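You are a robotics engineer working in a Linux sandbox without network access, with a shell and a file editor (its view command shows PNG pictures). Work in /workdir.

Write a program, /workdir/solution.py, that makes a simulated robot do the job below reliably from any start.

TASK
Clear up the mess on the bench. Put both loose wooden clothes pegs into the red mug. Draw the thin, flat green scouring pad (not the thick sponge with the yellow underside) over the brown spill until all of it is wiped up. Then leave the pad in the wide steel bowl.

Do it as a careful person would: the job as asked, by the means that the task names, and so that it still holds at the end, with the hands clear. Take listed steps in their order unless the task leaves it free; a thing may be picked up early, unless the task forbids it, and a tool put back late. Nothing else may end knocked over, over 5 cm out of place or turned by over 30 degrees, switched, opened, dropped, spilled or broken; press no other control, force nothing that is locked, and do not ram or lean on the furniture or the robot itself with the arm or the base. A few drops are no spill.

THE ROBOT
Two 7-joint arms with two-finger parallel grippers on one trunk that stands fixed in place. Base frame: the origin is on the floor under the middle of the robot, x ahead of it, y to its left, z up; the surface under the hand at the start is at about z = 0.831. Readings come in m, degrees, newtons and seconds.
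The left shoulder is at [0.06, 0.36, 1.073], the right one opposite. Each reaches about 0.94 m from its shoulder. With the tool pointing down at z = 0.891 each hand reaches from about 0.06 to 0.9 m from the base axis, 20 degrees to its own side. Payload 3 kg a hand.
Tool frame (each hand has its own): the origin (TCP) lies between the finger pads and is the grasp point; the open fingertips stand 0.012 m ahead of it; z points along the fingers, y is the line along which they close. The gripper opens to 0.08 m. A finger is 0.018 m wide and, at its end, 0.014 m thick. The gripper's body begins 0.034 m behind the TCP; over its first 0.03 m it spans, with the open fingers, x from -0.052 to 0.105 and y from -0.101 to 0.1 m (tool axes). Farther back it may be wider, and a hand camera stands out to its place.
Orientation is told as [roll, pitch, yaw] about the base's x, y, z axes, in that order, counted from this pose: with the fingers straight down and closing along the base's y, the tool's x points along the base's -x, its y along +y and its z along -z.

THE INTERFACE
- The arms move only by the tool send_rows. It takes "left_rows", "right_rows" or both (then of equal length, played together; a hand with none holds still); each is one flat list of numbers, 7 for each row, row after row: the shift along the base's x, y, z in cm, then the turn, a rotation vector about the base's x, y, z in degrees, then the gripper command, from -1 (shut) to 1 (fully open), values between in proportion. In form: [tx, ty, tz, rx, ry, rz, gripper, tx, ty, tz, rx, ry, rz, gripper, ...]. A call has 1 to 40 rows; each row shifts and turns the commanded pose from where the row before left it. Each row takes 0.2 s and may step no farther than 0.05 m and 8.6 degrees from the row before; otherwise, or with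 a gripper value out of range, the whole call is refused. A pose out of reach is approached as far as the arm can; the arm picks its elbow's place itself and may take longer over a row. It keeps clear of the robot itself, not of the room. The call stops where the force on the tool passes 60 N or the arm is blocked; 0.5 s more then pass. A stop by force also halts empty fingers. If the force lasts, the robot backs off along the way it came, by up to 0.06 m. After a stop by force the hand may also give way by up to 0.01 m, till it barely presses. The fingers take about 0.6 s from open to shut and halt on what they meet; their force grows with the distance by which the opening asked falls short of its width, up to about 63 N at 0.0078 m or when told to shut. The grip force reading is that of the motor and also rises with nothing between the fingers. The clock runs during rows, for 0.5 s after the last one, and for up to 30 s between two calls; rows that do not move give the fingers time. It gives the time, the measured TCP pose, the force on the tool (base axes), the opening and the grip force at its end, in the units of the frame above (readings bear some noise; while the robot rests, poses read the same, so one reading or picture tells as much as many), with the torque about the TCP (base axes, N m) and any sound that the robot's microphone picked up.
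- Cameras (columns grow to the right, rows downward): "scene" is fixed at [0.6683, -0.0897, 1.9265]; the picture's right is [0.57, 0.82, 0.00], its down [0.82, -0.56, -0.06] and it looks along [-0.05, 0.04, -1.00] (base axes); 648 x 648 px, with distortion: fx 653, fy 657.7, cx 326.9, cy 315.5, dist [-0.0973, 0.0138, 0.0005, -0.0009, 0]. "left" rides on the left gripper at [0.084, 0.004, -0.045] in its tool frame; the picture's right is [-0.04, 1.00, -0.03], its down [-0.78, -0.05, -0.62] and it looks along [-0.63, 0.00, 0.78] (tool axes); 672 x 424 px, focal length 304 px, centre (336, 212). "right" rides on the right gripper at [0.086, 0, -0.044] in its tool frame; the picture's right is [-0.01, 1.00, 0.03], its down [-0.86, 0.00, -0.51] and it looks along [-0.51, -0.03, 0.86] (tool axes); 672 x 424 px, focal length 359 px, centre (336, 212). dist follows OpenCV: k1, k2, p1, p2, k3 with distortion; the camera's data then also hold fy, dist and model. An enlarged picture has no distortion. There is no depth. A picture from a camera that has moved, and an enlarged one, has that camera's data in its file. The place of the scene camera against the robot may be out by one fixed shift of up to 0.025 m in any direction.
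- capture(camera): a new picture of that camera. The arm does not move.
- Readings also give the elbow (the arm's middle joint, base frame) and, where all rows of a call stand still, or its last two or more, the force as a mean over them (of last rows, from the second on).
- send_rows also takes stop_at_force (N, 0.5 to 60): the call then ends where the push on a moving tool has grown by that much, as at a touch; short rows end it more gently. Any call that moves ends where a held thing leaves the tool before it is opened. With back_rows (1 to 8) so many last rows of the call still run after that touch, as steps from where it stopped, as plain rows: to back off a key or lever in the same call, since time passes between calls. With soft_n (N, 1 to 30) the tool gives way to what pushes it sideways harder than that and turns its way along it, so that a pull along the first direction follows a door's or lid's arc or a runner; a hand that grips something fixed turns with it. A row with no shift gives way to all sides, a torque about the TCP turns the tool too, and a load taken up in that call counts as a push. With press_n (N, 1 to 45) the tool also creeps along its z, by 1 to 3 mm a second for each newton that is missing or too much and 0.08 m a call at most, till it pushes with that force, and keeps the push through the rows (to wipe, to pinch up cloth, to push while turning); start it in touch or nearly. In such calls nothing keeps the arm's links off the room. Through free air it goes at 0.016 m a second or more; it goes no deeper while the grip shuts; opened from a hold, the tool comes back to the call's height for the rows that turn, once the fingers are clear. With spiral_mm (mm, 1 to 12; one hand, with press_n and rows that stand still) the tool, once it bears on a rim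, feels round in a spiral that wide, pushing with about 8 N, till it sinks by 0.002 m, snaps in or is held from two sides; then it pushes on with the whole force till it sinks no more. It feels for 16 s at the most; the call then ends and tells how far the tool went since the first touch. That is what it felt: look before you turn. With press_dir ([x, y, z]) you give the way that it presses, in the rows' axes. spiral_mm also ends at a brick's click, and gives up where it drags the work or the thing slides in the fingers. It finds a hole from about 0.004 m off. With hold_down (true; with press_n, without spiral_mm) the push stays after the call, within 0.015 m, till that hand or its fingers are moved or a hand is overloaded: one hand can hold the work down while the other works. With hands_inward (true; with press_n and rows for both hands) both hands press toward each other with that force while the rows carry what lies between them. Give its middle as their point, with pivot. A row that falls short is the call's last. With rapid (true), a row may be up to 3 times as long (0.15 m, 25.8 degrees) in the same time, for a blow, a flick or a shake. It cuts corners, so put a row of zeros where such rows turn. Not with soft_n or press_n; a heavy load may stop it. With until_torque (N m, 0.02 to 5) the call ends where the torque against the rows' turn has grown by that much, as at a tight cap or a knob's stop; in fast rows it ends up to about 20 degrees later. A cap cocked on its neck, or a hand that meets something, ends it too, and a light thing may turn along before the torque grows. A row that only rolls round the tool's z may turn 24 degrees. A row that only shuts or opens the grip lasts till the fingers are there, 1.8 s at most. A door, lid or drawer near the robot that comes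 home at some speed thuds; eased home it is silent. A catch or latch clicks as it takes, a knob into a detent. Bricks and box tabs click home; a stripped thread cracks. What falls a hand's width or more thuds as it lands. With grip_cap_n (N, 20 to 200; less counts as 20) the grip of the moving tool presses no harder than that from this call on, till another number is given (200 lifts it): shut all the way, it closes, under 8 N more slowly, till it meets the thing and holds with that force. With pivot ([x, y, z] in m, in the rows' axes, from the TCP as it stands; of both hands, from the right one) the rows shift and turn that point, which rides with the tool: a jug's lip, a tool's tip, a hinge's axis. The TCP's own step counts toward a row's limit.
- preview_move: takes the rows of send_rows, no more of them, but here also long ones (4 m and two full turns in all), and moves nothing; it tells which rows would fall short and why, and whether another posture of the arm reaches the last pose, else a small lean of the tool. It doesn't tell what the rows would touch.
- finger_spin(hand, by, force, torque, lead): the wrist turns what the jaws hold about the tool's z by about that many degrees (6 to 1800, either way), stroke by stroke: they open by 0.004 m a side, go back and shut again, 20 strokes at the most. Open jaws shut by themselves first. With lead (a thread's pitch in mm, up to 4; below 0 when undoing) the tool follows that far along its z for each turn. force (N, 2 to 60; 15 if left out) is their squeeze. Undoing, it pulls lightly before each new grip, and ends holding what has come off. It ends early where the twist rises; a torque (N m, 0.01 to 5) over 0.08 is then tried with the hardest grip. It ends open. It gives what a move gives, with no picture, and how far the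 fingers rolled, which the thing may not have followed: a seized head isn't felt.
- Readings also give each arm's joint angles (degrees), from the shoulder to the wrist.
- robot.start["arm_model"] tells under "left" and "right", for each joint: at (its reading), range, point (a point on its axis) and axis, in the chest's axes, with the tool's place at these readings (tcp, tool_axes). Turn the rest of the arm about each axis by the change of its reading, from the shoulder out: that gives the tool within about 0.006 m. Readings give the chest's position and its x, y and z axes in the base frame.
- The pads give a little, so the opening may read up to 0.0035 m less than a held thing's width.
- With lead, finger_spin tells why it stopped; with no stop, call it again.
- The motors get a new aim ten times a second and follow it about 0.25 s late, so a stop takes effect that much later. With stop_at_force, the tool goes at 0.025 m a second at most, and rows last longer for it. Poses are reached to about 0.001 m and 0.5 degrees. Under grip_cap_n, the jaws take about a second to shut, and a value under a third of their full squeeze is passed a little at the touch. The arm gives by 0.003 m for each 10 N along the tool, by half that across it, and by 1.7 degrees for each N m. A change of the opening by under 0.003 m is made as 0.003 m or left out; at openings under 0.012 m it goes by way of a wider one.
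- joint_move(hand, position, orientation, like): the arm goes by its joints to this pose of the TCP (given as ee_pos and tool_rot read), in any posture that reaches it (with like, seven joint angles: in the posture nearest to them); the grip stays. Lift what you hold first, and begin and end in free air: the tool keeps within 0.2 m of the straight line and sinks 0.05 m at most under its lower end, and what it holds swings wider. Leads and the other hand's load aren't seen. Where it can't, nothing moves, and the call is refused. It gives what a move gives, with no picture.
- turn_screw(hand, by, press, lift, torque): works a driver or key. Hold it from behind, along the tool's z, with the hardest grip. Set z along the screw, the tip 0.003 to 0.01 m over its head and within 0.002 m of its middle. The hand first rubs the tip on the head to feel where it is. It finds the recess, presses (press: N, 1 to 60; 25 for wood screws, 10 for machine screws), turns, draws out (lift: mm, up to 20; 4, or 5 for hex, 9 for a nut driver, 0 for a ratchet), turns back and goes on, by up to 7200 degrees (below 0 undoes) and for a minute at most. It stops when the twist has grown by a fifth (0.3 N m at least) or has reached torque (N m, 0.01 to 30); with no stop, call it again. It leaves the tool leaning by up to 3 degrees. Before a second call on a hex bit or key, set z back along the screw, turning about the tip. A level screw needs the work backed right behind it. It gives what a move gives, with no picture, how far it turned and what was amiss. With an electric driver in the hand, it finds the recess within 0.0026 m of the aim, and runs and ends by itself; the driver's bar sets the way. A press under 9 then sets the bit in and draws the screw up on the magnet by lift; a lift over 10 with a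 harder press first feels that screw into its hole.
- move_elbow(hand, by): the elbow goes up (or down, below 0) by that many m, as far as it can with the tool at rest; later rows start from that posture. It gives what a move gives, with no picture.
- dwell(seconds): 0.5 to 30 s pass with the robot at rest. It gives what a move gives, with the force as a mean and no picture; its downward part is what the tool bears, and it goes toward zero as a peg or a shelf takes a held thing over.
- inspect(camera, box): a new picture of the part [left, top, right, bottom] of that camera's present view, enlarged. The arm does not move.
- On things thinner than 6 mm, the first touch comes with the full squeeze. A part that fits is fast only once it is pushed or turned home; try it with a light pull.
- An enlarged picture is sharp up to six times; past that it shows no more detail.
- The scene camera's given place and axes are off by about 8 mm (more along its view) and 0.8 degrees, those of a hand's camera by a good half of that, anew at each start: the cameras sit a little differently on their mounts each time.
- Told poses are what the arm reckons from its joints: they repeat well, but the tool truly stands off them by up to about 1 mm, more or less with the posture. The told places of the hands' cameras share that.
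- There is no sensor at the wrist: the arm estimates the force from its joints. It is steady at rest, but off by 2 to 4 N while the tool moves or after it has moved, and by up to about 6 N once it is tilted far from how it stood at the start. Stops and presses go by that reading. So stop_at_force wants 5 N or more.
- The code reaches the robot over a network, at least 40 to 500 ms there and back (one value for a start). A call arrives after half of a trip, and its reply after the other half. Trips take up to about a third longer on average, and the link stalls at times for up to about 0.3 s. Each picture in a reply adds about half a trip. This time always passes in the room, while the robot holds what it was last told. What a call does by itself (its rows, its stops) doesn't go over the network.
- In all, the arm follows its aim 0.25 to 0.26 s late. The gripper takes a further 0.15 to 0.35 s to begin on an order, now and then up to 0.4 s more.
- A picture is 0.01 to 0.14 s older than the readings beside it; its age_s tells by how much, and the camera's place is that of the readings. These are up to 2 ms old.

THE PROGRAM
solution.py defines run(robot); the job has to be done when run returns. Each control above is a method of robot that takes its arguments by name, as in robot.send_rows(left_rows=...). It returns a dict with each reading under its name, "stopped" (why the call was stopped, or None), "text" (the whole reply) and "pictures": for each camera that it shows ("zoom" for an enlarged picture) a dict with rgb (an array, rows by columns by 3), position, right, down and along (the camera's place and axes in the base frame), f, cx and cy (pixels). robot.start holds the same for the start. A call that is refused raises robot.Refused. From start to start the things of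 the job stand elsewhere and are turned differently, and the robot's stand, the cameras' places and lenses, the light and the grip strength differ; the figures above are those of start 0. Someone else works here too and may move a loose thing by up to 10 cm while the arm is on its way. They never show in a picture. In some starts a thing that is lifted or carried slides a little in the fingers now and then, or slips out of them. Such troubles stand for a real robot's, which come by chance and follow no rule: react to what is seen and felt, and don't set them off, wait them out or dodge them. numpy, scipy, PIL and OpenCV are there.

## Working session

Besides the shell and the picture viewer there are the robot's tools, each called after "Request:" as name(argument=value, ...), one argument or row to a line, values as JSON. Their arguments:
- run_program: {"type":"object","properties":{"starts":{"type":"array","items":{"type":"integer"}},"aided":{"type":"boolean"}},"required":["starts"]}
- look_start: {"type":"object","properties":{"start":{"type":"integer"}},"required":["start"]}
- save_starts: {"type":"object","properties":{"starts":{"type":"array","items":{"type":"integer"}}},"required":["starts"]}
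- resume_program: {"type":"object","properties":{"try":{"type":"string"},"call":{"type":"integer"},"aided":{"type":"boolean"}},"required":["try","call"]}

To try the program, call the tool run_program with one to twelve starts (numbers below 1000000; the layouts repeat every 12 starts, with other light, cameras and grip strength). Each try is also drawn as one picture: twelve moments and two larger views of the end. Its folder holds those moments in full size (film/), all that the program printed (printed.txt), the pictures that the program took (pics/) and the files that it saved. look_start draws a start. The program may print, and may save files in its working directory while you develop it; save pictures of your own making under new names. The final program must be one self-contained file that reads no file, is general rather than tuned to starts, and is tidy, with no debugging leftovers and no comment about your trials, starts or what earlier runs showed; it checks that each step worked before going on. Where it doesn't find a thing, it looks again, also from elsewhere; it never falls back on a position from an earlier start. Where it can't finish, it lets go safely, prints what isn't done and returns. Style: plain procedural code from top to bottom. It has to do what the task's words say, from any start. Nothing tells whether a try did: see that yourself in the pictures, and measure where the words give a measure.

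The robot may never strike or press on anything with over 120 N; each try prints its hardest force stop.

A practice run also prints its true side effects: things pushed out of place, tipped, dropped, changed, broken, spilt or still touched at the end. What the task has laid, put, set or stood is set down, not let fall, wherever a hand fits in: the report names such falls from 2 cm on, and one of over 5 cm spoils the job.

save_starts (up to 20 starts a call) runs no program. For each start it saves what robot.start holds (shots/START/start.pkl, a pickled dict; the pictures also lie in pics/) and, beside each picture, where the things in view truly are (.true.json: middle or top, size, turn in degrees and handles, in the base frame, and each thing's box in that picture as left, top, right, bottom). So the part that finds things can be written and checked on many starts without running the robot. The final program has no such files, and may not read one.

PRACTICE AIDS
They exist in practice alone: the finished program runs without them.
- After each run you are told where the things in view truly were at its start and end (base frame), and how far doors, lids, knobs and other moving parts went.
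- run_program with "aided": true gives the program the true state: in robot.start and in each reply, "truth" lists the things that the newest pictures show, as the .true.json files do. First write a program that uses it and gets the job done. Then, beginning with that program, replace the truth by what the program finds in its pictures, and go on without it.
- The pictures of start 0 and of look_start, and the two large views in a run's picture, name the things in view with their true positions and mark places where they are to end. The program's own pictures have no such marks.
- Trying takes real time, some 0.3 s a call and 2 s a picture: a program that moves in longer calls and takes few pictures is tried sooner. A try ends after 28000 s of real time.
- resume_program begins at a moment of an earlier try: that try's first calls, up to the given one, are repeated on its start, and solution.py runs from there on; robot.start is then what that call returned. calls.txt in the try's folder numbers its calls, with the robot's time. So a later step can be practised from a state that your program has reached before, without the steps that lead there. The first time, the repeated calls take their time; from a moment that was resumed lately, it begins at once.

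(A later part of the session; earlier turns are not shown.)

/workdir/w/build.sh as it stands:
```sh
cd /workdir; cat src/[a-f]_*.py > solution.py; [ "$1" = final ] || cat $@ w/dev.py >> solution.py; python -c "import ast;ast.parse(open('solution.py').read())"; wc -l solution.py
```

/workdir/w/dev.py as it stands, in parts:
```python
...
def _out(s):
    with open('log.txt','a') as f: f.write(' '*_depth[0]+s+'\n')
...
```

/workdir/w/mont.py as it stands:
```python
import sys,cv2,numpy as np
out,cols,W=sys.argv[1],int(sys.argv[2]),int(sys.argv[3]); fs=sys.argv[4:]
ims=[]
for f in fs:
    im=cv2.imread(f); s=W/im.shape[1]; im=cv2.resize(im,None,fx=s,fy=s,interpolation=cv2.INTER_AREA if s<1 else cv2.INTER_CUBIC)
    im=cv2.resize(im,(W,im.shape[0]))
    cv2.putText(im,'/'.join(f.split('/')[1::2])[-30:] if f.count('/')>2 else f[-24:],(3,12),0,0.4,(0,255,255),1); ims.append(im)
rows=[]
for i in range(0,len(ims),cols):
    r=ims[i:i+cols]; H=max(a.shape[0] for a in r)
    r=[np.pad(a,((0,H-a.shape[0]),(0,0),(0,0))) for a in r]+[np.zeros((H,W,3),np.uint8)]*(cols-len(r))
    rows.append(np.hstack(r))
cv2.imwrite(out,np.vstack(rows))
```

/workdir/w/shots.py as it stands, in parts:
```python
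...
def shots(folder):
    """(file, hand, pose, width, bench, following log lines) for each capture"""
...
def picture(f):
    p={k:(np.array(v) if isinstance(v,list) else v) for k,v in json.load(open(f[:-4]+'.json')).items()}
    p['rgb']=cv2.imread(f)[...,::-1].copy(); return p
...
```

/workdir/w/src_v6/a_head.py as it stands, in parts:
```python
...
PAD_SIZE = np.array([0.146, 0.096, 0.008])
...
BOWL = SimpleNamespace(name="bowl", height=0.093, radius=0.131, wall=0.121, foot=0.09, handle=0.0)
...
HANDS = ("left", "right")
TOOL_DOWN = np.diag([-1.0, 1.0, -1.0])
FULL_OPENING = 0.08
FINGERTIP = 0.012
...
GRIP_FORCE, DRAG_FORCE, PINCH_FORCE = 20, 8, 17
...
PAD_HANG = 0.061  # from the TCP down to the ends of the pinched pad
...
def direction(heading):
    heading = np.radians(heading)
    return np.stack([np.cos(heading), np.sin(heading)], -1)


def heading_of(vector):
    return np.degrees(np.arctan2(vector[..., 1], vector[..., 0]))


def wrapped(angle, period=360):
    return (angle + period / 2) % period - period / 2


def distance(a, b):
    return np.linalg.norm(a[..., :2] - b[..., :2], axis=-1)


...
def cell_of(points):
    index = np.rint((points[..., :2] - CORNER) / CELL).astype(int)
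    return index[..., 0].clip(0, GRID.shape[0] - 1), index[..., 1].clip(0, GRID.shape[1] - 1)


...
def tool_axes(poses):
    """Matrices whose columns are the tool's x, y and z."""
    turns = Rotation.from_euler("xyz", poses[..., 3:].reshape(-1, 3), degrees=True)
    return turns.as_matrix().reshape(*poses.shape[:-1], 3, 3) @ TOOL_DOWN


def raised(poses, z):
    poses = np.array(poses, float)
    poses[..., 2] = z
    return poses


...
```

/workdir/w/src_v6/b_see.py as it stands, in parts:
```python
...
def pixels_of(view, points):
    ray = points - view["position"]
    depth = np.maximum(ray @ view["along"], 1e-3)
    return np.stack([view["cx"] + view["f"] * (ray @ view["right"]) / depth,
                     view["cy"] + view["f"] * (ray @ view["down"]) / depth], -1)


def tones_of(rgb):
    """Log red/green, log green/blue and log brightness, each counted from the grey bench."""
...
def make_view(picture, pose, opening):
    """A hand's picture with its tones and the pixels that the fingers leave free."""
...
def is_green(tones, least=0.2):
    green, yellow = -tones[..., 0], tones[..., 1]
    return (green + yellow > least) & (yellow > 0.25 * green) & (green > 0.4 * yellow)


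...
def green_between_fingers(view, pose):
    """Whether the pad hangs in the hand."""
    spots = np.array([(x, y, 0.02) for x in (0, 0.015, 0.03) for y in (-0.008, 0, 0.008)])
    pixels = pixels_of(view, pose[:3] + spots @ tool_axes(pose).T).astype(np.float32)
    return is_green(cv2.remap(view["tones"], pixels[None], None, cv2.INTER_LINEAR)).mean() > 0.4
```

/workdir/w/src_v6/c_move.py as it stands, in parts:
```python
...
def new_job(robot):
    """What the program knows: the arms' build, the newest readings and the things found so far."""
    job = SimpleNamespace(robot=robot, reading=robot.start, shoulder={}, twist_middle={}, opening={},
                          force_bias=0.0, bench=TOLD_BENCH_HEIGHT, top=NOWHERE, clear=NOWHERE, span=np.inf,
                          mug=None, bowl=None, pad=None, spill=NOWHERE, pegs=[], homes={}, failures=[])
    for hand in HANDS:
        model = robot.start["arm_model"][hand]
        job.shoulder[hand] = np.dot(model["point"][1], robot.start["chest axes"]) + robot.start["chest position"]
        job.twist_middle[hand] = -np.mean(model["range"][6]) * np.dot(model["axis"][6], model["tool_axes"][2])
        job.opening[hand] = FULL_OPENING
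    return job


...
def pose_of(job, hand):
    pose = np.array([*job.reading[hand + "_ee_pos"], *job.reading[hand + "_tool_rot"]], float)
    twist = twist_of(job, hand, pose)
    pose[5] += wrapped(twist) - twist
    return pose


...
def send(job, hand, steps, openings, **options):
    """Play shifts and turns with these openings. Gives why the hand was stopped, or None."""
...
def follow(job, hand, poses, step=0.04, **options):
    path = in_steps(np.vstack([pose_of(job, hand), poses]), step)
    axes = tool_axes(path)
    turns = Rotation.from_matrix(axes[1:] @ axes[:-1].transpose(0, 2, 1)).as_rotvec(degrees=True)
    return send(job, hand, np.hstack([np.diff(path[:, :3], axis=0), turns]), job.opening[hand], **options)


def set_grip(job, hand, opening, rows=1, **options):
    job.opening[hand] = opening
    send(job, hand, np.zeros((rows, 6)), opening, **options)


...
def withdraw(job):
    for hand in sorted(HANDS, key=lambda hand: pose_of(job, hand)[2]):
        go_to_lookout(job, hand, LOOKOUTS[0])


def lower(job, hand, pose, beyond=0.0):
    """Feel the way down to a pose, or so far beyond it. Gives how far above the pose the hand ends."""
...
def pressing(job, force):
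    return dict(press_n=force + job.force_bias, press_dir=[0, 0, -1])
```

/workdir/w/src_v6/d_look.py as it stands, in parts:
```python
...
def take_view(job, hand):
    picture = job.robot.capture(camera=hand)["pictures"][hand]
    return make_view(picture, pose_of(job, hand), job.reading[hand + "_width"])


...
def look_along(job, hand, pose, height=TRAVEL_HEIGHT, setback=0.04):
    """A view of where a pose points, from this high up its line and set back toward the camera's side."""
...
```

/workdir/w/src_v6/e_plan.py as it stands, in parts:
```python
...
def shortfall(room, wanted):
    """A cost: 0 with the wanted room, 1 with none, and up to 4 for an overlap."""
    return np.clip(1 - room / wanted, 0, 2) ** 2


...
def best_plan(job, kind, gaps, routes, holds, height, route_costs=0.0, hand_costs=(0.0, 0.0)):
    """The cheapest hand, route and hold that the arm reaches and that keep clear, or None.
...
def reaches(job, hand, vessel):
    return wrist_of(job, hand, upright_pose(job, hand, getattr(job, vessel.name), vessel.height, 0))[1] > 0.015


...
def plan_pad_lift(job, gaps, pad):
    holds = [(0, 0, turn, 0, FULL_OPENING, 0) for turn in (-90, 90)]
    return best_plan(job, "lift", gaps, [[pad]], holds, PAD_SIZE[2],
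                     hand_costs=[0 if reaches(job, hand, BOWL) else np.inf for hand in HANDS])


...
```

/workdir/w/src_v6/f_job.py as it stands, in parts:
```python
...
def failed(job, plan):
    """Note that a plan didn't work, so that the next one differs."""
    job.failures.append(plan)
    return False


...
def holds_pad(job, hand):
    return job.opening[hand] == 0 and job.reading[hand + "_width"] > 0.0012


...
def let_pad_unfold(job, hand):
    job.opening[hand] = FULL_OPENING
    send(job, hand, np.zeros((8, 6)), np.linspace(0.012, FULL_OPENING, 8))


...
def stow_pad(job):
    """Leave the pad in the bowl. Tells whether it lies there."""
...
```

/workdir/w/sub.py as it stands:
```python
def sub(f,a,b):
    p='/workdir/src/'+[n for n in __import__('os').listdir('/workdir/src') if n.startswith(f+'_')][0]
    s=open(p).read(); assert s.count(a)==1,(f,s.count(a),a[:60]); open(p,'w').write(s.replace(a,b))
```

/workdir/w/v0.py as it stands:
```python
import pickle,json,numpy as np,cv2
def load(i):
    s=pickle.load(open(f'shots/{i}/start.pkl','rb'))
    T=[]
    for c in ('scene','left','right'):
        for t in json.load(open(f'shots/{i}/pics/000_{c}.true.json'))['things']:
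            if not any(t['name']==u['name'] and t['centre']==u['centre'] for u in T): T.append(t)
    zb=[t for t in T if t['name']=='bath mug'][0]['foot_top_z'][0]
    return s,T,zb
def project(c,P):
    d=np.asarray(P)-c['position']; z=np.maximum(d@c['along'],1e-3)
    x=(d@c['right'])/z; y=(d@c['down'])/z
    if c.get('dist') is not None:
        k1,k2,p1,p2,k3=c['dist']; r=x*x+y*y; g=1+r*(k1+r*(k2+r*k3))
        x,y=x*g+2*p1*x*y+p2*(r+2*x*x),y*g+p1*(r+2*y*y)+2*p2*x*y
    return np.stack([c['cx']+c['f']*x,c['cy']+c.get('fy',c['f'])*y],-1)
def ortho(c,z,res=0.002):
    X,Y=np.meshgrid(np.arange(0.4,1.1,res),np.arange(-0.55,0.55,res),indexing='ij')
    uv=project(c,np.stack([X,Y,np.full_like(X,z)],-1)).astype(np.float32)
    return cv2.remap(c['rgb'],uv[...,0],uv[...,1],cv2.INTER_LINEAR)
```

```bash
cd /workdir && cat w/dev.py; echo ------; cat w/x_cling.py; echo -----; cat w/ev.sh; grep -h "pinch_pad" runs/*/log.txt | cut -c1-110 | awk '{print $NF}' | sort | uniq -c | sort -rn | head
```

```text
# ---- development log
import time as _time, traceback as _tb
_log=[]; _depth=[0]
def _fmt(x):
    if isinstance(x,SimpleNamespace):
        if hasattr(x,'robot'): return ''
        if hasattr(x,'poses'): return f'<{x.kind} {x.hand} c={x.cost:.2f} o={x.opening:.3f} off={to_place(x.place,x.poses[0])[0]:.3f} turn={wrapped(x.poses[0,5]-x.place[2],180):.0f} {_fmt(x.poses[0])}{_fmt(x.poses[-1,:2]) if len(x.poses)>1 else str()}>'
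        return getattr(x,'name','ns')
    if isinstance(x,dict): return 'view'
    if isinstance(x,np.ndarray):
        if x.dtype==bool and x.ndim==2: return f'mask({area(x)*1e4:.1f}cm2 {_fmt(GRID[x].mean(0)) if x.any() else ""})'
        return '['+' '.join(f'{v:.3f}' if abs(v)<1.5 else f'{v:.0f}' for v in x.ravel()[:6])+']'
    if isinstance(x,float): return f'{x:.4f}'
    if isinstance(x,(list,tuple)): return '('+','.join(_fmt(v) for v in x)+')'
    return str(x)
def _out(s):
    with open('log.txt','a') as f: f.write(' '*_depth[0]+s+'\n')
class _Robot:
    def __init__(s,r): s.r=r; s.n=0; s.start=r.start; s.Refused=r.Refused
    def __getattr__(s,name):
        def call(**k):
            s.n+=1; r=getattr(s.r,name)(**k)
            if name=='send_rows':
                h='left' if 'left_rows' in k else 'right'
                _out(f"#{s.n} {h[0]} t={r['t']:.1f} n={len(k[h+'_rows'])//7} {_fmt(np.array(r[h+'_ee_pos']))} {r[h+'_tool_rot']} F{r[h+'_contact_force']} w={r[h+'_width']} g={r[h+'_grip_force']} j7={r[h+'_joint angles'][6]} {[a for a in k if 'rows' not in a] or ''} {'STOP '+r['stopped'] if r['stopped'] else ''}")
            else: _out(f'@{s.n} {name} {k}')
            return r
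        return call
def _wrap(name):
    fn=globals()[name]
    def w(*a,**k):
        _depth[0]+=1
        try: r=fn(*a,**k)
        finally: _depth[0]-=1
        extra=''
        if name=='note_things': j=a[0]; extra=f' mug{_fmt(j.mug)} bowl{_fmt(j.bowl)} pad{_fmt(j.pad)} {_fmt(j.spill)} pegs{_fmt(j.pegs)}'
        if name=='spill_is_gone': extra=' '+_fmt(a[0].spill)
        _out(f'{name}({" ".join(_fmt(x) for x in a[1:] if not isinstance(x,(dict,SimpleNamespace)) and not callable(x))}) -> {_fmt(r)}{extra}')
        return r
    globals()[name]=w
for _n in 'note_things find_mug find_bowl find_pad survey plan_for_pegs plan_for_pad lower look_into slide rest_of_spill green_between_fingers touch_bench drag_pad grip_peg lay_peg_down release_in_mug wood_in_mug clear_pegs spill_is_gone wipe_spill pinch_pad release_in_bowl green_in_bowl find_pegs_in_spill stow_pad'.split():
    if _n in globals(): _wrap(_n)
_fo=outline_fit
def outline_fit(view,c,p,q):
    r=_fo(view,c,p,q); _out(f"iou {'mug' if len(p)>40 else 'pad'} {r:.2f}"); return r
_run=run
def run(robot):
    try: _run(_Robot(robot))
    except Exception: _out(_tb.format_exc()); raise
------


def run(robot):
    job = new_job(robot); job.bench = 0.8302; hand = "left"; job.opening[hand] = 0.0
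    pose = pose_of(job, hand)
    for shift in (0.028, -0.028):
        beside = pose + (*shift * direction(pose[5]), 0, 0, 0, 0)
        above = job.bench + MUG.height + 0.025
        follow(job, hand, [raised(pose, above), raised(beside, above)], 0.02)
        set_grip(job, hand, 0.024)
        print(follow(job, hand, raised(beside, job.bench + MUG.height - 0.012), 0.005, stop_at_force=6))
        follow(job, hand, pose, 0.01)
        set_grip(job, hand, 0.0)
        print(shift, job.reading["t"], job.reading["left_width"])
        if not holds_peg(job, hand): break
    job.mug = np.array([.616, .272, 144])
    print(wood_in_mug(look_into(job, hand, MUG, -0.008), job.bench, job.mug))
-----
# notable events: sh w/ev.sh 012
for d in /workdir/runs/$1_start*; do echo "== ${d##*/}: $(grep '^ *iou' $d/log.txt | sed 's/ *iou //' | tr '\n' ' ') wood $(grep wood_in $d/log.txt | sed 's/.*-> 0.00//' | tr '\n' ' ') green $(grep green_in $d/log.txt | sed 's/.*-> 0.0//' | tr '\n' ' ') rest $(grep rest_of $d/log.txt | sed 's/.*-> mask(//; s/cm2.*//' | tr '\n' ' ') costs $(grep -B1 -v 'plan_' $d/log.txt | grep -o '<[a-z]* [a-z]* c=[0-9]*\.[0-9]' | sed 's/<\(.\)[a-z]* \(.\)[a-z]* c=/\1\2/' | tr '\n' ' ')"
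grep "False\|left the tool\|blocked\|Traceback\|Error\|look_into.*None\|lay_peg\|in_spill\|60 N" $d/log.txt | grep -v green_between | sed 's/\b0\././g; s/^ */  /; s/F\[.*STOP/STOP/; s/; the comm.*//' | cut -c1-170; done
     51 True
```

```bash
cd /workdir && python - <<'EOF'
import pickle,pprint,glob
s=pickle.load(open(sorted(glob.glob('shots/*/start.pkl'))[0],'rb'))
open('w/x_model.py','w').write('\n\n_MODEL='+repr(s['arm_model'])+'\n')
EOF
cat > w/x_pinch.py <<'EOF'


def tpad(job):
    for t in job.reading.get("truth") or []:
        if t["name"] == "scouring pad":
            c = np.array(t["corners"]); a, b = c[1] - c[0], c[2] - c[1]
            long = a if np.linalg.norm(a) > np.linalg.norm(b) else b
            return np.array([*t["centre"][:2], wrapped(heading_of(long), 180)]), t["centre"][2] - job.bench, t["top_z"] - job.bench
    return None, np.nan, np.nan

def up(job, hand, h=0.075):
    follow(job, hand, raised(pose_of(job, hand) * (1, 1, 1, 0, 0, 1), job.bench + h), 0.02)
    return tpad(job)[2] > 0.025

def m_regrip(job, hand):
    set_grip(job, hand, 0.0); set_grip(job, hand, FULL_OPENING)
def m_shake(job, hand):
    send(job, hand, np.array([(0, 0, dz, 0, 0, 0) for dz in (0.1, 0, -0.1, 0, 0.1, 0, -0.1, 0)]), job.opening[hand], rapid=True)
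def m_wait(job, hand):
    send(job, hand, np.zeros((12, 6)), job.opening[hand])
def m_rub(job, hand):
    p = pose_of(job, hand)
    follow(job, hand, raised(p, job.bench + FINGERTIP + 0.009), 0.01)
    p = pose_of(job, hand); d = np.r_[0.02 * direction(p[5]), 0, 0, 0, 0]
    follow(job, hand, [p + d, p - d, p], 0.01)
def m_peel(job, hand):
    p = pose_of(job, hand)
    for side in (1, -1):
        set_grip(job, hand, 0.02)
        axes = Rotation.from_rotvec(side * 15 * tool_axes(p)[:, 0], degrees=True).as_matrix() @ tool_axes(p)
        q = p.copy(); q[3:] = Rotation.from_matrix(axes @ TOOL_DOWN).as_euler("xyz", degrees=True)
        q[5] = p[5] + wrapped(q[5] - p[5])
        follow(job, hand, raised(q, job.bench + 0.04), 0.02)
        follow(job, hand, raised(q, job.bench + 0.01), 0.004, stop_at_force=6)
        n = 6; steps = np.zeros((n, 6)); steps[:, 2] = 0.03 * np.sin(np.radians(15)) / n
        send(job, hand, steps, np.linspace(0.03, 0.08, n)); job.opening[hand] = 0.08
        if not up(job, hand): break
MOVES = [m_regrip, m_shake, m_rub, m_peel]

def run(robot):
    robot.start.setdefault("arm_model", _MODEL)
    job = new_job(robot); job.bench = 0.8305; hand = "right"
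    rng = np.random.default_rng(1); k = 0
    home = np.array([0.66, 0.0])
    for trial in range(36):
        force = (17, 11, 24)[trial % 3]
        variant = "inplace" if (trial // 3) % 2 else "air"
        up(job, hand)
        pad = tpad(job)[0]
        if pad is None: print("lost"); break
        def down(pad, opening):
            job.opening[hand] = opening
            pose = np.array([*pad[:2], job.bench + 0.02, 0, 0, 80 + wrapped(pad[2] + 90 - 80, 180)])
            follow(job, hand, raised(pose, job.bench + 0.06), 0.02)
            follow(job, hand, raised(pose, job.bench + 0.04), 0.005, stop_at_force=9)
            job.force_bias = float(np.clip(job.reading[hand + "_contact_force"][2], -4, 4))
            follow(job, hand, raised(pose, job.bench + 0.01), 0.003, stop_at_force=6)
            return pose
        if distance(pad, home) > 0.035 or abs(pad[2]) > 35:
            pose = down(pad, 0.04)
            set_grip(job, hand, 0.04, rows=2, **pressing(job, DRAG_FORCE))
            follow(job, hand, np.array([*home, pose_of(job, hand)[2], 0, 0, 80]), 0.015, **pressing(job, DRAG_FORCE))
            if up(job, hand): print("  cling after drag")
            pad = tpad(job)[0]
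        off = rng.normal(0, 0.002, 2)
        pose = down(pad + (*off, 0), FULL_OPENING)
        set_grip(job, hand, FULL_OPENING, rows=3, grip_cap_n=200, **pressing(job, force))
        f0 = job.reading[hand + "_contact_force"][2]
        set_grip(job, hand, 0.0, rows=4, **pressing(job, force))
        w, f1, c1 = job.reading[hand + "_width"], job.reading[hand + "_contact_force"][2], tpad(job)[1]
        line = f"{trial} F{force} b{job.force_bias:.0f} f{f0:.0f}/{f1:.0f} w{w*1000:.1f} c{c1*1000:.0f} {variant}"
        if variant == "air":
            hang = up(job, hand, PAD_HANG + 0.007)
            line += f" hang{int(hang)} w{job.reading[hand + '_width']*1000:.1f}"
        let_pad_unfold(job, hand)
        cling = up(job, hand)
        for _ in range(8):
            if not cling: break
            move = MOVES[k % len(MOVES)]; k += 1
            move(job, hand); cling = up(job, hand)
            line += f" {move.__name__}:{'no' if cling else 'FREE'}"
        print(line); _out("TRIAL " + line)
        if cling: break
EOF
sh w/build.sh w/x_model.py w/x_pinch.py
```

```text
1334 solution.py
```

Request:
resume_program(
  try="030_start96010",
  call=81,
  aided=true,
)

```text
start 96010: the program ran to its end; ended at 889 s after 318 calls; force stops 0; side effects: none; picture: runs/034_start96010/film.png
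truly, at the start (base frame, m): clothes peg middle [0.639, 0.167, 0.836], turned -133.0 degrees; bath mug middle [0.6, 0.289, 0.889], turned -37.0 degrees; clothes peg middle [0.745, 0.143, 0.836], turned 84.0 degrees; scouring pad middle [0.642, -0.054, 0.835]; steel bowl middle [0.72, -0.288, 0.877], turned -178.0 degrees; soap box lid middle [0.581, 0.512, 0.845], turned 165.0 degrees; peg jaw middle [0.64, 0.16, 0.835], turned to -0.0 degrees (shut 0.0, open 14.0); bar of soap middle [0.804, 0.301, 0.847], turned -180.0 degrees; bar of soap middle [0.81, 0.249, 0.847], turned -175.0 degrees
truly, at the end (base frame, m): clothes peg middle [0.63, 0.266, 0.84], turned -122.0 degrees; bath mug middle [0.6, 0.288, 0.889], turned -36.0 degrees; clothes peg middle [0.605, 0.278, 0.84], turned 81.0 degrees; scouring pad middle [0.623, 0.002, 0.835]; steel bowl middle [0.72, -0.288, 0.877], turned -178.0 degrees; peg jaw middle [0.623, 0.265, 0.84], turned to -0.0 degrees (shut 0.0, open 14.0); peg jaw middle [0.601, 0.283, 0.839], turned to -0.0 degrees (shut 0.0, open 14.0); bar of soap middle [0.81, 0.249, 0.847], turned -175.0 degrees; soap saucer middle [0.807, 0.275, 0.837], turned -178.0 degrees; bar of soap middle [0.804, 0.301, 0.847], turned -180.0 degrees; soap box lid middle [0.967, 0.123, 0.857], turned -48.0 degrees; soap box middle [0.967, 0.123, 0.842], turned -48.0 degrees; soap box lid middle [1.022, -0.042, 0.857], turned -88.0 degrees; soap box middle [1.022, -0.042, 0.842], turned -88.0 degrees; khaki wiping cloth middle [0.878, -0.304, 0.803], its own corners [[0.84, -0.224, 0.716], [0.867, -0.347, 0.704], [0.905, -0.392, 0.831], [0.904, -0.261, 0.831]], 18% lying open; steel tumbler middle [1.015, -0.18, 0.881], turned -178.0 degrees
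truly, parts that move: peg jaw turns from 0 (shut) to 14 (open) degrees: -0 at the start, -0 to -0 on the way, -0 at the end; peg jaw turns from 0 (shut) to 14 (open) degrees: -0 at the start, -0 to -0 on the way, -0 at the end; peg jaw turns from 0 (shut) to 14 (open) degrees: -0 at the start, -0 to -0 on the way, -0 at the end; peg jaw turns from 0 (shut) to 14 (open) degrees: -0 at the start, -0 to -0 on the way, -0 at the end; peg jaw turns from 0 (shut) to 14 (open) degrees: -0 at the start, -0 to -0 on the way, -0 at the end; peg jaw turns from 0 (shut) to 14 (open) degrees: -0 at the start, -0 to -0 on the way, -0 at the end; peg jaw turns from 0 (shut) to 14 (open) degrees: -0 at the start, -0 to -0 on the way, -0 at the end; peg jaw turns from 0 (shut) to 14 (open) degrees: -0 at the start, -0 to -0 on the way, -0 at the end
0 F17 b1 f15/18 w7.5 c11 air hang1 w6.3
1 F11 b-1 f8/11 w6.7 c12 air hang1 w6.0
2 F24 b1 f20/25 w6.7 c12 air hang1 w5.7
3 F17 b0 f13/18 w6.5 c12 inplace
4 F11 b-0 f8/11 w2.2 c9 inplace
5 F24 b0 f18/23 w7.7 c11 inplace
6 F17 b0 f13/17 w0.3 c11 air hang1 w0.0
7 F11 b-0 f8/10 w1.5 c12 air hang0 w0.0
8 F24 b0 f18/24 w7.0 c9 air hang0 w0.0
9 F17 b0 f14/18 w6.5 c11 inplace
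10 F11 b-0 f8/11 w6.3 c10 inplace
11 F24 b0 f19/24 w6.7 c12 inplace
12 F17 b-0 f13/17 w6.0 c12 air hang1 w5.5
13 F11 b1 f9/12 w1.0 c13 air hang0 w0.0
14 F24 b-2 f17/22 w0.0 c11 air hang0 w0.0
15 F17 b1 f14/18 w6.5 c12 inplace
16 F11 b0 f8/12 w6.3 c13 inplace
17 F24 b-0 f18/24 w6.7 c10 inplace
18 F17 b1 f13/18 w7.3 c11 air hang1 w6.3
19 F11 b1 f9/12 w6.7 c12 air hang1 w6.0
20 F24 b-2 f18/22 w8.0 c11 air hang1 w6.7
21 F17 b1 f14/18 w7.3 c11 inplace
22 F11 b1 f8/12 w6.3 c10 inplace
23 F24 b-1 f17/22 w6.7 c9 inplace
24 F17 b2 f15/18 w7.5 c11 air hang1 w6.5
25 F11 b1 f10/12 w0.0 c8 air hang0 w0.0
26 F24 b-0 f18/24 w6.7 c11 air hang1 w5.5
27 F17 b0 f15/16 w7.3 c11 inplace
28 F11 b1 f11/12 w7.0 c11 inplace
29 F24 b0 f18/24 w7.0 c9 inplace
30 F17 b2 f15/20 w7.0 c11 air hang1 w6.0
31 F11 b1 f9/11 w6.7 c12 air hang1 w6.0
32 F24 b0 f19/22 w6.7 c9 air hang0 w0.0
33 F17 b2 f15/20 w7.0 c12 inplace
34 F11 b0 f10/11 w7.3 c12 inplace
35 F24 b2 f19/27 w7.0 c9 inplace
```

```bash
cd /workdir && cat > w/x_free.py <<'EOF'

def run(robot):
    robot.start.setdefault("arm_model", _MODEL)
    job = new_job(robot); job.bench = 0.8305; hand = "right"
    job.opening[hand] = FULL_OPENING
    for h in (0.10, 0.18):
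        print("up", h, up(job, hand, h), tpad(job)); take_view(job, hand)
    follow(job, hand, pose_of(job, hand) + (0.1, 0, 0, 0, 0, 0), 0.02)
    print("moved", up(job, hand), tpad(job))
    for move in ORDER:
        move(job, hand); cling = up(job, hand)
        print(move.__name__, cling, tpad(job))
        if not cling: break
    up(job, hand, 0.10); take_view(job, hand)
ORDER = [m_regrip, m_rub, m_peel, m_shake]
EOF
sh w/build.sh w/x_model.py w/x_pinch.py w/x_free.py
```

```text
1349 solution.py
```

Request:
resume_program(
  try="030_start96010",
  call=86,
  aided=true,
)

```text
start 96010: the program ran to its end; ended at 220 s after 14 calls; force stops 0; side effects: none; picture: runs/035_start96010/film.png
truly, at the start (base frame, m): clothes peg middle [0.639, 0.167, 0.836], turned -133.0 degrees; bath mug middle [0.6, 0.289, 0.889], turned -37.0 degrees; clothes peg middle [0.745, 0.143, 0.836], turned 84.0 degrees; scouring pad middle [0.642, -0.054, 0.835]; steel bowl middle [0.72, -0.288, 0.877], turned -178.0 degrees; soap box lid middle [0.581, 0.512, 0.845], turned 165.0 degrees; peg jaw middle [0.64, 0.16, 0.835], turned to -0.0 degrees (shut 0.0, open 14.0); bar of soap middle [0.804, 0.301, 0.847], turned -180.0 degrees; bar of soap middle [0.81, 0.249, 0.847], turned -175.0 degrees
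truly, at the end (base frame, m): clothes peg middle [0.63, 0.266, 0.84], turned -122.0 degrees; bath mug middle [0.6, 0.288, 0.889], turned -36.0 degrees; clothes peg middle [0.605, 0.278, 0.84], turned 81.0 degrees; scouring pad middle [0.657, 0.005, 0.835]; steel bowl middle [0.72, -0.288, 0.877], turned -178.0 degrees; peg jaw middle [0.623, 0.265, 0.84], turned to -0.0 degrees (shut 0.0, open 14.0); bar of soap middle [0.81, 0.249, 0.847], turned -175.0 degrees; peg jaw middle [0.601, 0.283, 0.839], turned to -0.0 degrees (shut 0.0, open 14.0); soap box lid middle [0.967, 0.123, 0.857], turned -48.0 degrees; soap saucer middle [0.807, 0.275, 0.837], turned -178.0 degrees; soap box middle [0.967, 0.123, 0.842], turned -48.0 degrees; bar of soap middle [0.804, 0.301, 0.847], turned -180.0 degrees; soap box lid middle [1.022, -0.042, 0.857], turned -88.0 degrees; soap box middle [1.022, -0.042, 0.842], turned -88.0 degrees; steel tumbler middle [1.015, -0.18, 0.881], turned -178.0 degrees; top bench chest drawer middle [0.786, -0.296, 0.717], slid to -0.0 (shut 0.0, open 0.535)
truly, parts that move: peg jaw turns from 0 (shut) to 14 (open) degrees: -0 at the start, -0 to -0 on the way, -0 at the end; peg jaw turns from 0 (shut) to 14 (open) degrees: -0 at the start, -0 to -0 on the way, -0 at the end; peg jaw turns from 0 (shut) to 14 (open) degrees: -0 at the start, -0 to -0 on the way, -0 at the end; top bench chest drawer slides from 0 (shut) to 535 (open) mm: -0 at the start, -0 to -0 on the way, -0 at the end
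up 0.1 True (array([ 0.557     ,  0.015     , -7.89576509]), 0.07050000000000001, 0.08850000000000002)
up 0.18 True (array([ 0.556     ,  0.014     , -8.65254179]), 0.15149999999999997, 0.16749999999999998)
moved True (array([ 0.657     ,  0.015     , -7.89576509]), 0.04349999999999998, 0.0615)
m_regrip True (array([ 0.657     ,  0.015     , -8.71473287]), 0.044499999999999984, 0.0615)
m_rub False (array([ 6.57000000e-01,  5.00000000e-03, -9.84901451e+00]), 0.0044999999999999485, 0.008499999999999952)
```

```bash
cd /workdir && python w/mont.py w/m.png 3 448 runs/035_start96010/pics/*right.png; ls runs/035_start96010/pics; cat runs/035_start96010/log.txt | cut -c1-150
```

```text
114_right.json
114_right.png
116_right.json
116_right.png
128_right.json
128_right.png
#1 r t=202.1 n=3 [0.591 0.007 0.930] [0.1, 0.2, 79.9] F[0.2, -2.9, -1.6] w=0.08 g=0.1 j7=-42.5  
@2 capture {'camera': 'right'}
#3 r t=204.3 n=4 [0.591 0.007 1.010] [0.2, -0.2, 79.9] F[-0.6, -1.8, 0.4] w=0.08 g=0.1 j7=-43.3  
@4 capture {'camera': 'right'}
#5 r t=206.5 n=5 [0.691 0.008 1.011] [0.2, -0.2, 79.9] F[2.9, -2.4, 1.6] w=0.08 g=0.0 j7=-47.7  
#6 r t=208.4 n=6 [0.691 0.008 0.904] [0.2, -0.2, 79.9] F[1.0, -1.1, 0.0] w=0.08 g=0.1 j7=-47.1  
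#7 r t=210.4 n=1 [0.691 0.008 0.904] [0.2, -0.2, 79.9] F[0.9, -0.9, 0.0] w=0.0 g=17.9 j7=-47.1  
#8 r t=212.0 n=1 [0.691 0.008 0.905] [-0.1, -0.2, 79.9] F[2.0, -1.6, -0.4] w=0.08 g=0.0 j7=-47.0  
#9 r t=213.0 n=1 [0.691 0.008 0.905] [-0.1, 0.3, 79.9] F[2.3, -1.1, 0.5] w=0.08 g=0.0 j7=-46.7  
#10 r t=214.9 n=6 [0.691 0.008 0.852] [-0.1, 0.3, 79.9] F[2.1, -1.4, 1.2] w=0.08 g=0.0 j7=-46.4  
#11 r t=217.3 n=8 [0.691 0.008 0.852] [-0.1, 0.4, 79.9] F[0.7, -3.2, -1.6] w=0.08 g=0.0 j7=-46.3  
#12 r t=218.7 n=3 [0.692 0.008 0.905] [0.1, -0.1, 80.0] F[0.2, -2.2, -1.4] w=0.08 g=0.0 j7=-46.9  
#13 r t=219.8 n=2 [0.691 0.007 0.931] [0.1, -0.1, 80.0] F[1.5, -1.6, -1.5] w=0.08 g=0.0 j7=-47.0  
@14 capture {'camera': 'right'}
```

View /workdir/w/m.png

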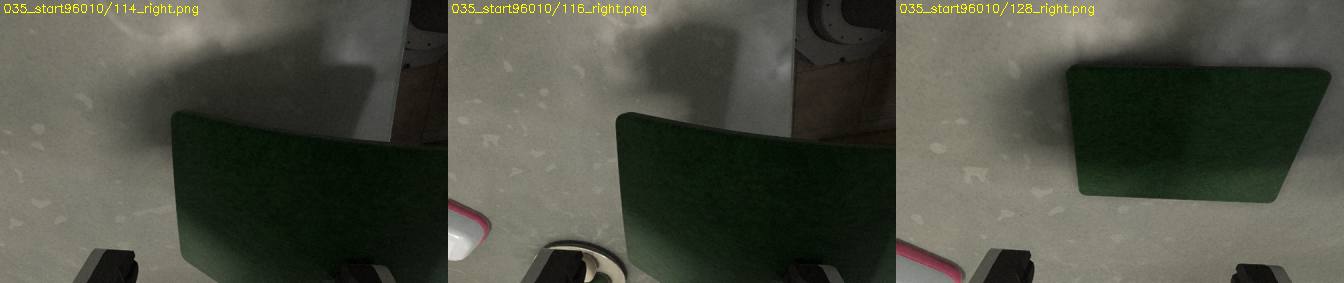

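```bash
cd /workdir && for d in runs/012_* runs/027_* runs/010_*; do grep -B5 "pinch_pad" $d/log.txt | grep -o "w=[0-9.]*" | tail -2 | sed 's/w=0.00//' | tr '\n' '/'; echo -n ' '; done; echo; cat w/t12.py; cat w/t5.py | head -30; cat w/sub.py
```

```text
8/7/ 7/64/ 56/38/ 5/47/ 3/3/ 59/5/ 36/32/ 7/64/ 32/28/ 85/75/ 7/62/ 34/31/ 27/27/ 31/28/ 29/27/ 7/62/ 43/35/ 29/29/ 55/34/ 69/63/ 46/29/ 66/42/ 32/32/ 82/77/ 35/3/ 33/31/ 28/28/ 29/26/ 
import sys; sys.path.insert(0,'w')
from t5 import *
from shots import *
for d in sorted(glob.glob('runs/01[0-6]_start*')):
    try: S=shots(d)
    except Exception as e: continue
    o=[]
    for s in S:
        if 'green_between' in s['log']:
            v=make_view(picture(s['file']),s['pose'],s['width']); pose=s['pose']
            spots = np.array([(x, y, 0.02) for x in (0, 0.015, 0.03) for y in (-0.008, 0, 0.008)])
            px = pixels_of(v, pose[:3] + spots @ tool_axes(pose).T).astype(np.float32)
            t=cv2.remap(v["tones"], px[None], None, cv2.INTER_LINEAR)[0]
            o.append(f"w{s['width']*1e3:.1f}:{is_green(t).mean():.1f}/{np.median(t[:,1]-t[:,0]):.2f}")
    if o: print(d[5:],*o)
# offline: survey perception + planners
import sys,glob,time,pickle; sys.path.insert(0,'w')
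import v0
exec(''.join(open(f).read() for f in sorted(glob.glob('src/[a-f]_*.py'))))
np.set_printoptions(suppress=True,linewidth=200,precision=3)
def truths(T):
    g=lambda n:[t for t in T if t['name']==n]
    m=g('bath mug')[0]; hd=m['yaw']+180
    mug=np.array([*(np.array(m['centre'][:2])-0.0235*direction(hd)),hd])
    p=g('scouring pad')[0]; k=np.array(p['corners']); e=k[0]-k[3]
    if np.linalg.norm(e)<0.12: e=k[1]-k[0]
    return mug,np.array(g('steel bowl')[0]['centre'][:2]),np.array([*p['centre'][:2],heading_of(e)]),[np.array([*t['centre'][:2],t['yaw']]) for t in g('clothes peg')]
def fake_job(s,zb):
    job=new_job(SimpleNamespace(start=s)); job.bench=zb
    job.reading=dict(s,left_ee_pos=[0.43,0.3,zb+0.46],right_ee_pos=[0.43,-0.3,zb+0.46])
    return job
def hidden_by_vessels(job,v): return np.any([NOWHERE]+[hidden_by(v,job.bench,a,b) for a,b in((MUG,job.mug),(BOWL,job.bowl)) if b is not None],0)
def show(p): return None if p is None else f'{p.kind} {p.hand} c={p.cost:.2f} o={p.opening:.3f} off={to_place(p.place,p.poses[0])[0]:.3f} turn={wrapped(p.poses[0,5]-p.place[2],180):.0f} pitch={p.poses[0,4]:.0f} yaw={p.poses[0,5]:.0f}>{p.poses[-1,5]:.0f}'
if __name__=='__main__':
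  for f in sorted(glob.glob('runs/*/survey.pkl')):
    i=int(f.split('start')[1].split('/')[0]); s,T,zb=v0.load(i); r=pickle.load(open(f,'rb'))
    job=fake_job(s,zb); t0=time.time()
    for h,c in zip(HANDS,r): note_things(job,make_view(c['pictures'][h],pose_of(job,h),0.08))
    mug,bowl,pad,pegs=truths(T); t1=time.time()
    a=plan_next_peg(job); t2=time.time(); P=job.pegs; job.pegs=[]; b=plan_wipe(job); t3=time.time()
    print(i,'err',*[round(distance(x,y)*1e3) for x,y in((job.mug,mug),(job.bowl,bowl),(job.pad,pad))],round(wrapped(job.mug[2]-mug[2])),[round(min(distance(p,t) for t in pegs)*1e3) if min(distance(p,t) for t in pegs)<0.03 else p for p in P],round(area(job.spill)*1e4),'|',show(a),'|',show(b),f'{t1-t0:.1f} {t2-t1:.1f} {t3-t2:.1f}')
def sub(f,a,b):
    p='/workdir/src/'+[n for n in __import__('os').listdir('/workdir/src') if n.startswith(f+'_')][0]
    s=open(p).read(); assert s.count(a)==1,(f,s.count(a),a[:60]); open(p,'w').write(s.replace(a,b))
```

```bash
cd /workdir && python - <<'EOF'
import sys; sys.path.insert(0,'w')
from sub import sub
sub('b','''    view = dict(picture, tones=tones_of(picture["rgb"]))
''','''    view = dict(picture, tones=tones_of(picture["rgb"]), pose=pose, opening=opening)
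''')
sub('b','''def green_between_fingers(view, pose):
    """Whether the pad hangs in the hand."""
    spots = np.array([(x, y, 0.02) for x in (0, 0.015, 0.03) for y in (-0.008, 0, 0.008)])
    pixels = pixels_of(view, pose[:3] + spots @ tool_axes(pose).T).astype(np.float32)
    return is_green(cv2.remap(view["tones"], pixels[None], None, cv2.INTER_LINEAR)).mean() > 0.4
''','''def green_at_fingers(view):
    """Whether the pad hangs between the fingers or on one of them."""
    patch = np.array(list(product((0.005, 0.02, 0.035), (-0.016, 0, 0.016), [0.02])))
    spots = patch + np.outer((-0.5, 0, 0.5), (0, view["opening"], 0))[:, None]
    pixels = pixels_of(view, view["pose"][:3] + spots @ tool_axes(view["pose"]).T).astype(np.float32)
    return is_green(cv2.remap(view["tones"], pixels, None, cv2.INTER_LINEAR)).mean(1).max() > 0.5
''')
EOF
cat > w/t19.py <<'EOF'
import sys; sys.path.insert(0,'w')
from t5 import *
from shots import *
from collections import Counter
def share(view):
    patch = np.array(list(product((0.005, 0.02, 0.035), (-0.016, 0, 0.016), [0.02])))
    spots = patch + np.outer((-0.5, 0, 0.5), (0, view["opening"], 0))[:, None]
    pixels = pixels_of(view, view["pose"][:3] + spots @ tool_axes(view["pose"]).T).astype(np.float32)
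    return is_green(cv2.remap(view["tones"], pixels, None, cv2.INTER_LINEAR)).sum(1).max()
C={'held':Counter(),'open':Counter(),'other':Counter()}
for d in sorted(glob.glob('runs/01[0-9]_start*')+glob.glob('runs/02[0-9]_start*')):
    try: S=shots(d)
    except Exception as e: continue
    for s in S:
        if s['pose'][2]<0.99 or s['pose'][2]>1.2: continue
        held=0.002<s['width']<0.0085 and s['pose'][2]>1.07
        k='held' if held else 'open' if 'green_between' in s['log'] else 'other'
        n=share(make_view(picture(s['file']),s['pose'],s['width'] if k!='other' else 0.08)); C[k][int(n)]+=1
        if (held and n<7) or (not held and n>3): print(k,s['file'],s['width'],n)
for k,c in C.items(): print(k,sorted(c.items()))
for f,z in (('114',0.930),('116',1.010),('128',0.931)):
    print(f,share(make_view(picture(f'runs/035_start96010/pics/{f}_right.png'),np.array([0.591+0.1*(f=='128'),0.007,z,0,0,79.9]),0.08)))
print(share(make_view(picture('runs/031_start96010/pics/111_right.png'),np.array([0.5918,0.0079,0.8889,0,0,79.9]),0.0)))
EOF
python w/t19.py
```

```text
other runs/010_start3/pics/044_left.png 0.0284 4
other runs/010_start5/pics/076_left.png 0.0114 4
other runs/010_start5/pics/084_left.png 0.0285 4
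other runs/010_start5/pics/096_right.png 0.0397 5
other runs/011_start12/pics/025_left.png 0.08 7
other runs/011_start15/pics/023_left.png 0.02 5
other runs/011_start34/pics/049_left.png 0.0458 6
other runs/012_start60/pics/048_left.png 0.0278 6
other runs/012_start61/pics/050_left.png 0.0278 6
other runs/012_start62/pics/032_left.png 0.0465 4
other runs/012_start62/pics/058_left.png 0.0279 5
other runs/012_start63/pics/018_left.png 0.0198 5
other runs/012_start63/pics/061_left.png 0.0457 4
other runs/012_start63/pics/107_right.png 0.0799 4
other runs/012_start66/pics/050_right.png 0.0284 4
other runs/012_start66/pics/066_right.png 0.0 6
other runs/012_start67/pics/017_left.png 0.08 4
other runs/012_start67/pics/020_left.png 0.08 5
other runs/012_start67/pics/038_left.png 0.0455 4
other runs/012_start67/pics/079_left.png 0.0 4
other runs/012_start67/pics/110_right.png 0.0202 4
other runs/012_start68/pics/045_left.png 0.0276 6
other runs/012_start71/pics/111_left.png 0.0456 4
other runs/016_start0/pics/018_left.png 0.0196 6
other runs/016_start0/pics/041_right.png 0.08 6
other runs/016_start10/pics/163_left.png 0.0454 4
other runs/016_start4/pics/099_left.png 0.0004 4
other runs/016_start4/pics/178_left.png 0.0466 4
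other runs/016_start5/pics/060_left.png 0.0 4
other runs/016_start9/pics/067_left.png 0.0 5
other runs/017_start0/pics/018_left.png 0.0196 6
other runs/017_start0/pics/089_right.png 0.08 6
other runs/017_start1/pics/062_left.png 0.08 4
other runs/017_start1/pics/149_left.png 0.046 6
other runs/017_start1/pics/223_right.png 0.0462 4
other runs/017_start10/pics/205_left.png 0.0458 4
other runs/017_start2/pics/032_left.png 0.0459 4
other runs/017_start2/pics/224_right.png 0.0 4
other runs/017_start7/pics/044_left.png 0.0003 5
other runs/017_start7/pics/063_left.png 0.0458 4
other runs/017_start7/pics/169_right.png 0.0 4
other runs/017_start8/pics/018_left.png 0.08 6
other runs/027_start72/pics/017_left.png 0.0201 6
other runs/027_start72/pics/032_left.png 0.0456 5
other runs/027_start74/pics/037_left.png 0.0005 4
other runs/027_start74/pics/065_left.png 0.0 5
other runs/027_start74/pics/084_left.png 0.0461 4
other runs/027_start76/pics/084_left.png 0.0 4
other runs/027_start77/pics/075_left.png 0.012 4
other runs/027_start77/pics/085_left.png 0.0002 4
other runs/027_start79/pics/046_left.png 0.0003 5
other runs/027_start79/pics/066_left.png 0.0462 4
other runs/027_start80/pics/017_left.png 0.08 5
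other runs/027_start82/pics/078_left.png 0.0004 5
held [(7, 12), (8, 15), (9, 8)]
open [(0, 28), (1, 8), (2, 5), (3, 6)]
other [(0, 275), (1, 206), (2, 143), (3, 83), (4, 29), (5, 12), (6, 12), (7, 1)]
114 9
116 9
128 3
9
```

```bash
cd /workdir && python - <<'EOF'
import sys; sys.path.insert(0,'w')
from sub import sub
sub('f','''job.reading[hand + "_width"] > 0.0012''','''job.reading[hand + "_width"] > 0.002''')
sub('f','''    follow(job, hand, raised(plan.poses[0], job.bench + PAD_HANG + 0.007), 0.02)
    if holds_pad(job, hand):
        return True
    let_pad_unfold(job, hand)
    return failed(job, plan)
''','''    if holds_pad(job, hand):
        follow(job, hand, raised(plan.poses[0], job.bench + PAD_HANG + 0.007), 0.02)
    if holds_pad(job, hand):
        return True
    shed_pad(job, hand, plan.poses[0])
    return failed(job, plan)
''')
sub('f','''def release_in_bowl(job, plan):''','''def shed_pad(job, hand, pose):
    """Let the pad go on the bench and see that it stays there. If it clings to a finger, it is rubbed off."""
    let_pad_unfold(job, hand)
    stroke = np.array([*0.02 * direction(pose[5]), 0, 0, 0, 0])
    for _ in range(4):
        if not green_at_fingers(look_along(job, hand, pose)):
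            break
        lower(job, hand, pose)
        follow(job, hand, [pose + stroke, pose - stroke, pose], 0.005, stop_at_force=9)


def release_in_bowl(job, plan):''')
sub('f','''not green_between_fingers(view, pose_of(job, hand)):''','''not green_at_fingers(view):''')
EOF
sed -i 's/green_between_fingers/green_at_fingers shed_pad/' w/dev.py; sed -i 's/grep -v green_between/grep -v "green_between\\|green_at.*False"/; s/in_spill/in_spill\\|green_at.*True\\|shed_pad/' w/ev.sh
cat > w/x_free.py <<'EOF'

def run(robot):
    robot.start.setdefault("arm_model", _MODEL)
    job = new_job(robot); job.bench = 0.8305; hand = "right"
    job.bowl = np.array([0.715, -0.29, 0]); job.mug = np.array([0.62, 0.27, 144])
    plan = SimpleNamespace(hand=hand, place=np.array([0.6, 0.01, -10]))
    print(release_in_bowl(job, plan), tpad(job))
EOF
sh w/build.sh w/x_model.py w/x_pinch.py w/x_free.py
```

```text
1354 solution.py
```

Request:
resume_program(
  try="030_start96010",
  call=86,
  aided=true,
)

```text
start 96010: the program ran to its end; ended at 220 s after 9 calls; force stops 0; side effects: none; picture: runs/036_start96010/film.png
truly, at the start (base frame, m): clothes peg middle [0.639, 0.167, 0.836], turned -133.0 degrees; bath mug middle [0.6, 0.289, 0.889], turned -37.0 degrees; clothes peg middle [0.745, 0.143, 0.836], turned 84.0 degrees; scouring pad middle [0.642, -0.054, 0.835]; steel bowl middle [0.72, -0.288, 0.877], turned -178.0 degrees; soap box lid middle [0.581, 0.512, 0.845], turned 165.0 degrees; peg jaw middle [0.64, 0.16, 0.835], turned to -0.0 degrees (shut 0.0, open 14.0); bar of soap middle [0.804, 0.301, 0.847], turned -180.0 degrees; bar of soap middle [0.81, 0.249, 0.847], turned -175.0 degrees
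truly, at the end (base frame, m): clothes peg middle [0.63, 0.266, 0.84], turned -122.0 degrees; bath mug middle [0.6, 0.288, 0.889], turned -36.0 degrees; clothes peg middle [0.605, 0.278, 0.84], turned 81.0 degrees; scouring pad middle [0.714, -0.289, 0.874]; steel bowl middle [0.72, -0.288, 0.877], turned -178.0 degrees; sponge middle [0.865, -0.447, 0.847]; khaki wiping cloth middle [0.878, -0.304, 0.803], its own corners [[0.84, -0.224, 0.716], [0.867, -0.347, 0.704], [0.905, -0.392, 0.831], [0.904, -0.261, 0.831]], 18% lying open; nail brush middle [0.896, -0.545, 0.848], turned 160.0 degrees; top bench chest drawer middle [0.786, -0.296, 0.717], slid to -0.0 (shut 0.0, open 0.535); steel tumbler middle [1.015, -0.18, 0.881], turned -178.0 degrees
truly, parts that move: peg jaw turns from 0 (shut) to 14 (open) degrees: -0 at the start, -0 to -0 on the way, -0 at the end; peg jaw turns from 0 (shut) to 14 (open) degrees: -0 at the start, -0 to -0 on the way, -0 at the end; peg jaw turns from 0 (shut) to 14 (open) degrees: -0 at the start, -0 to -0 on the way, -0 at the end; top bench chest drawer slides from 0 (shut) to 535 (open) mm: -0 at the start, -0 to -0 on the way, -0 at the end; second bench chest drawer slides from 0 (shut) to 535 (open) mm: 0 at the start, 0 to 0 on the way, 0 at the end; soap dispenser pump slides from 0 (shut) to 13 (open) mm: -0 at the start, -0 to -0 on the way, -0 at the end; third bench chest drawer slides from 0 (shut) to 535 (open) mm: 0 at the start, 0 to 0 on the way, 0 at the end
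True (array([ 0.714     , -0.289     , -8.68635458]), 0.044499999999999984, 0.04849999999999999)
```

```bash
cd /workdir && cat runs/036_start96010/log.txt | cut -c1-150 | grep -v find_mug
```

```text
  #1 r t=204.5 n=15 [0.704 -0.348 1.085] [0.2, 0.0, 80.0] F[0.7, -1.2, 0.4] w=0.08 g=0.0 j7=-79.5  
  @2 capture {'camera': 'right'}
  find_bowl(0.8305) -> ([0.720 -0.290],0.5386145)
 look_into(right 0.0600) -> view
 green_at_fingers() -> True
  #3 r t=206.8 n=4 [0.720 -0.290 1.010] [0.3, 0.2, 79.9] F[0.7, -3.9, -1.9] w=0.08 g=0.1 j7=-74.0  
  #4 r t=208.0 n=2 [0.720 -0.291 0.983] [-0.3, 0.1, 79.9] F[1.2, -0.5, -0.1] w=0.08 g=0.0 j7=-74.0  
  #5 r t=211.8 n=15 [0.720 -0.290 0.911] [-0.2, -0.4, 79.9] F[1.8, -2.7, 0.9] w=0.08 g=0.1 j7=-75.1 ['stop_at_force'] 
  #6 r t=214.0 n=7 [0.721 -0.290 0.892] [0.3, 0.1, 80.4] F[1.8, -1.6, 2.3] w=0.08 g=0.1 j7=-75.3 ['stop_at_force'] 
 lower(right [0.720 -0.290 0.891 0.000 0.000 80]) -> 0.0002
 #7 r t=217.3 n=8 [0.721 -0.290 0.891] [0.3, 0.1, 80.4] F[1.9, -1.6, 2.0] w=0.08 g=0.0 j7=-75.3  
  #8 r t=219.5 n=7 [0.710 -0.349 1.085] [0.1, 0.0, 80.4] F[2.3, -0.5, -0.2] w=0.08 g=0.1 j7=-80.1  
  @9 capture {'camera': 'right'}
  find_bowl(0.8305) -> ([0.720 -0.288],0.9711904)
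 look_into(right 0.0600) -> view
 green_at_fingers() -> False
 green_in_bowl(0.8305 [0.720 -0.288 0.000]) -> 0.0151
release_in_bowl() -> True
```

```bash
cd /workdir && python - <<'EOF'
import sys; sys.path.insert(0,'w')
from sub import sub
sub('e','''def plan_pad_lift(job, gaps, pad):
    holds = [(0, 0, turn, 0, FULL_OPENING, 0) for turn in (-90, 90)]
    return best_plan(job, "lift", gaps, [[pad]], holds, PAD_SIZE[2],
                     hand_costs=[0 if reaches(job, hand, BOWL) else np.inf for hand in HANDS])
''','''def plan_pad_lift(job, gaps, pad):
    """A pinch along the pad's long side, well in from the edge and within reach of the bowl."""
    holds = [(0, 0, turn, 0, FULL_OPENING, 0) for turn in (-90, 90)]
    return best_plan(job, "lift", gaps, [[pad]], holds, PAD_SIZE[2],
                     16 * shortfall(max(gaps.edge[cell_of(pad)], 0), 0.16),
                     [0 if reaches(job, hand, BOWL) else np.inf for hand in HANDS])
''')
EOF
cat > w/x_free.py <<'EOF'

def run(robot):
    robot.start.setdefault("arm_model", _MODEL)
    job = new_job(robot); job.bench = 0.8305; hand = "right"; job.opening["left"] = 0.04
    shed_pad(job, hand, np.array([0.5918, 0.0079, 0.8505, 0, 0, 80]))
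    print(tpad(job))
    print(stow_pad(job), tpad(job))
    withdraw(job)
EOF
sh w/build.sh w/x_model.py w/x_pinch.py w/x_free.py
```

```text
1357 solution.py
```

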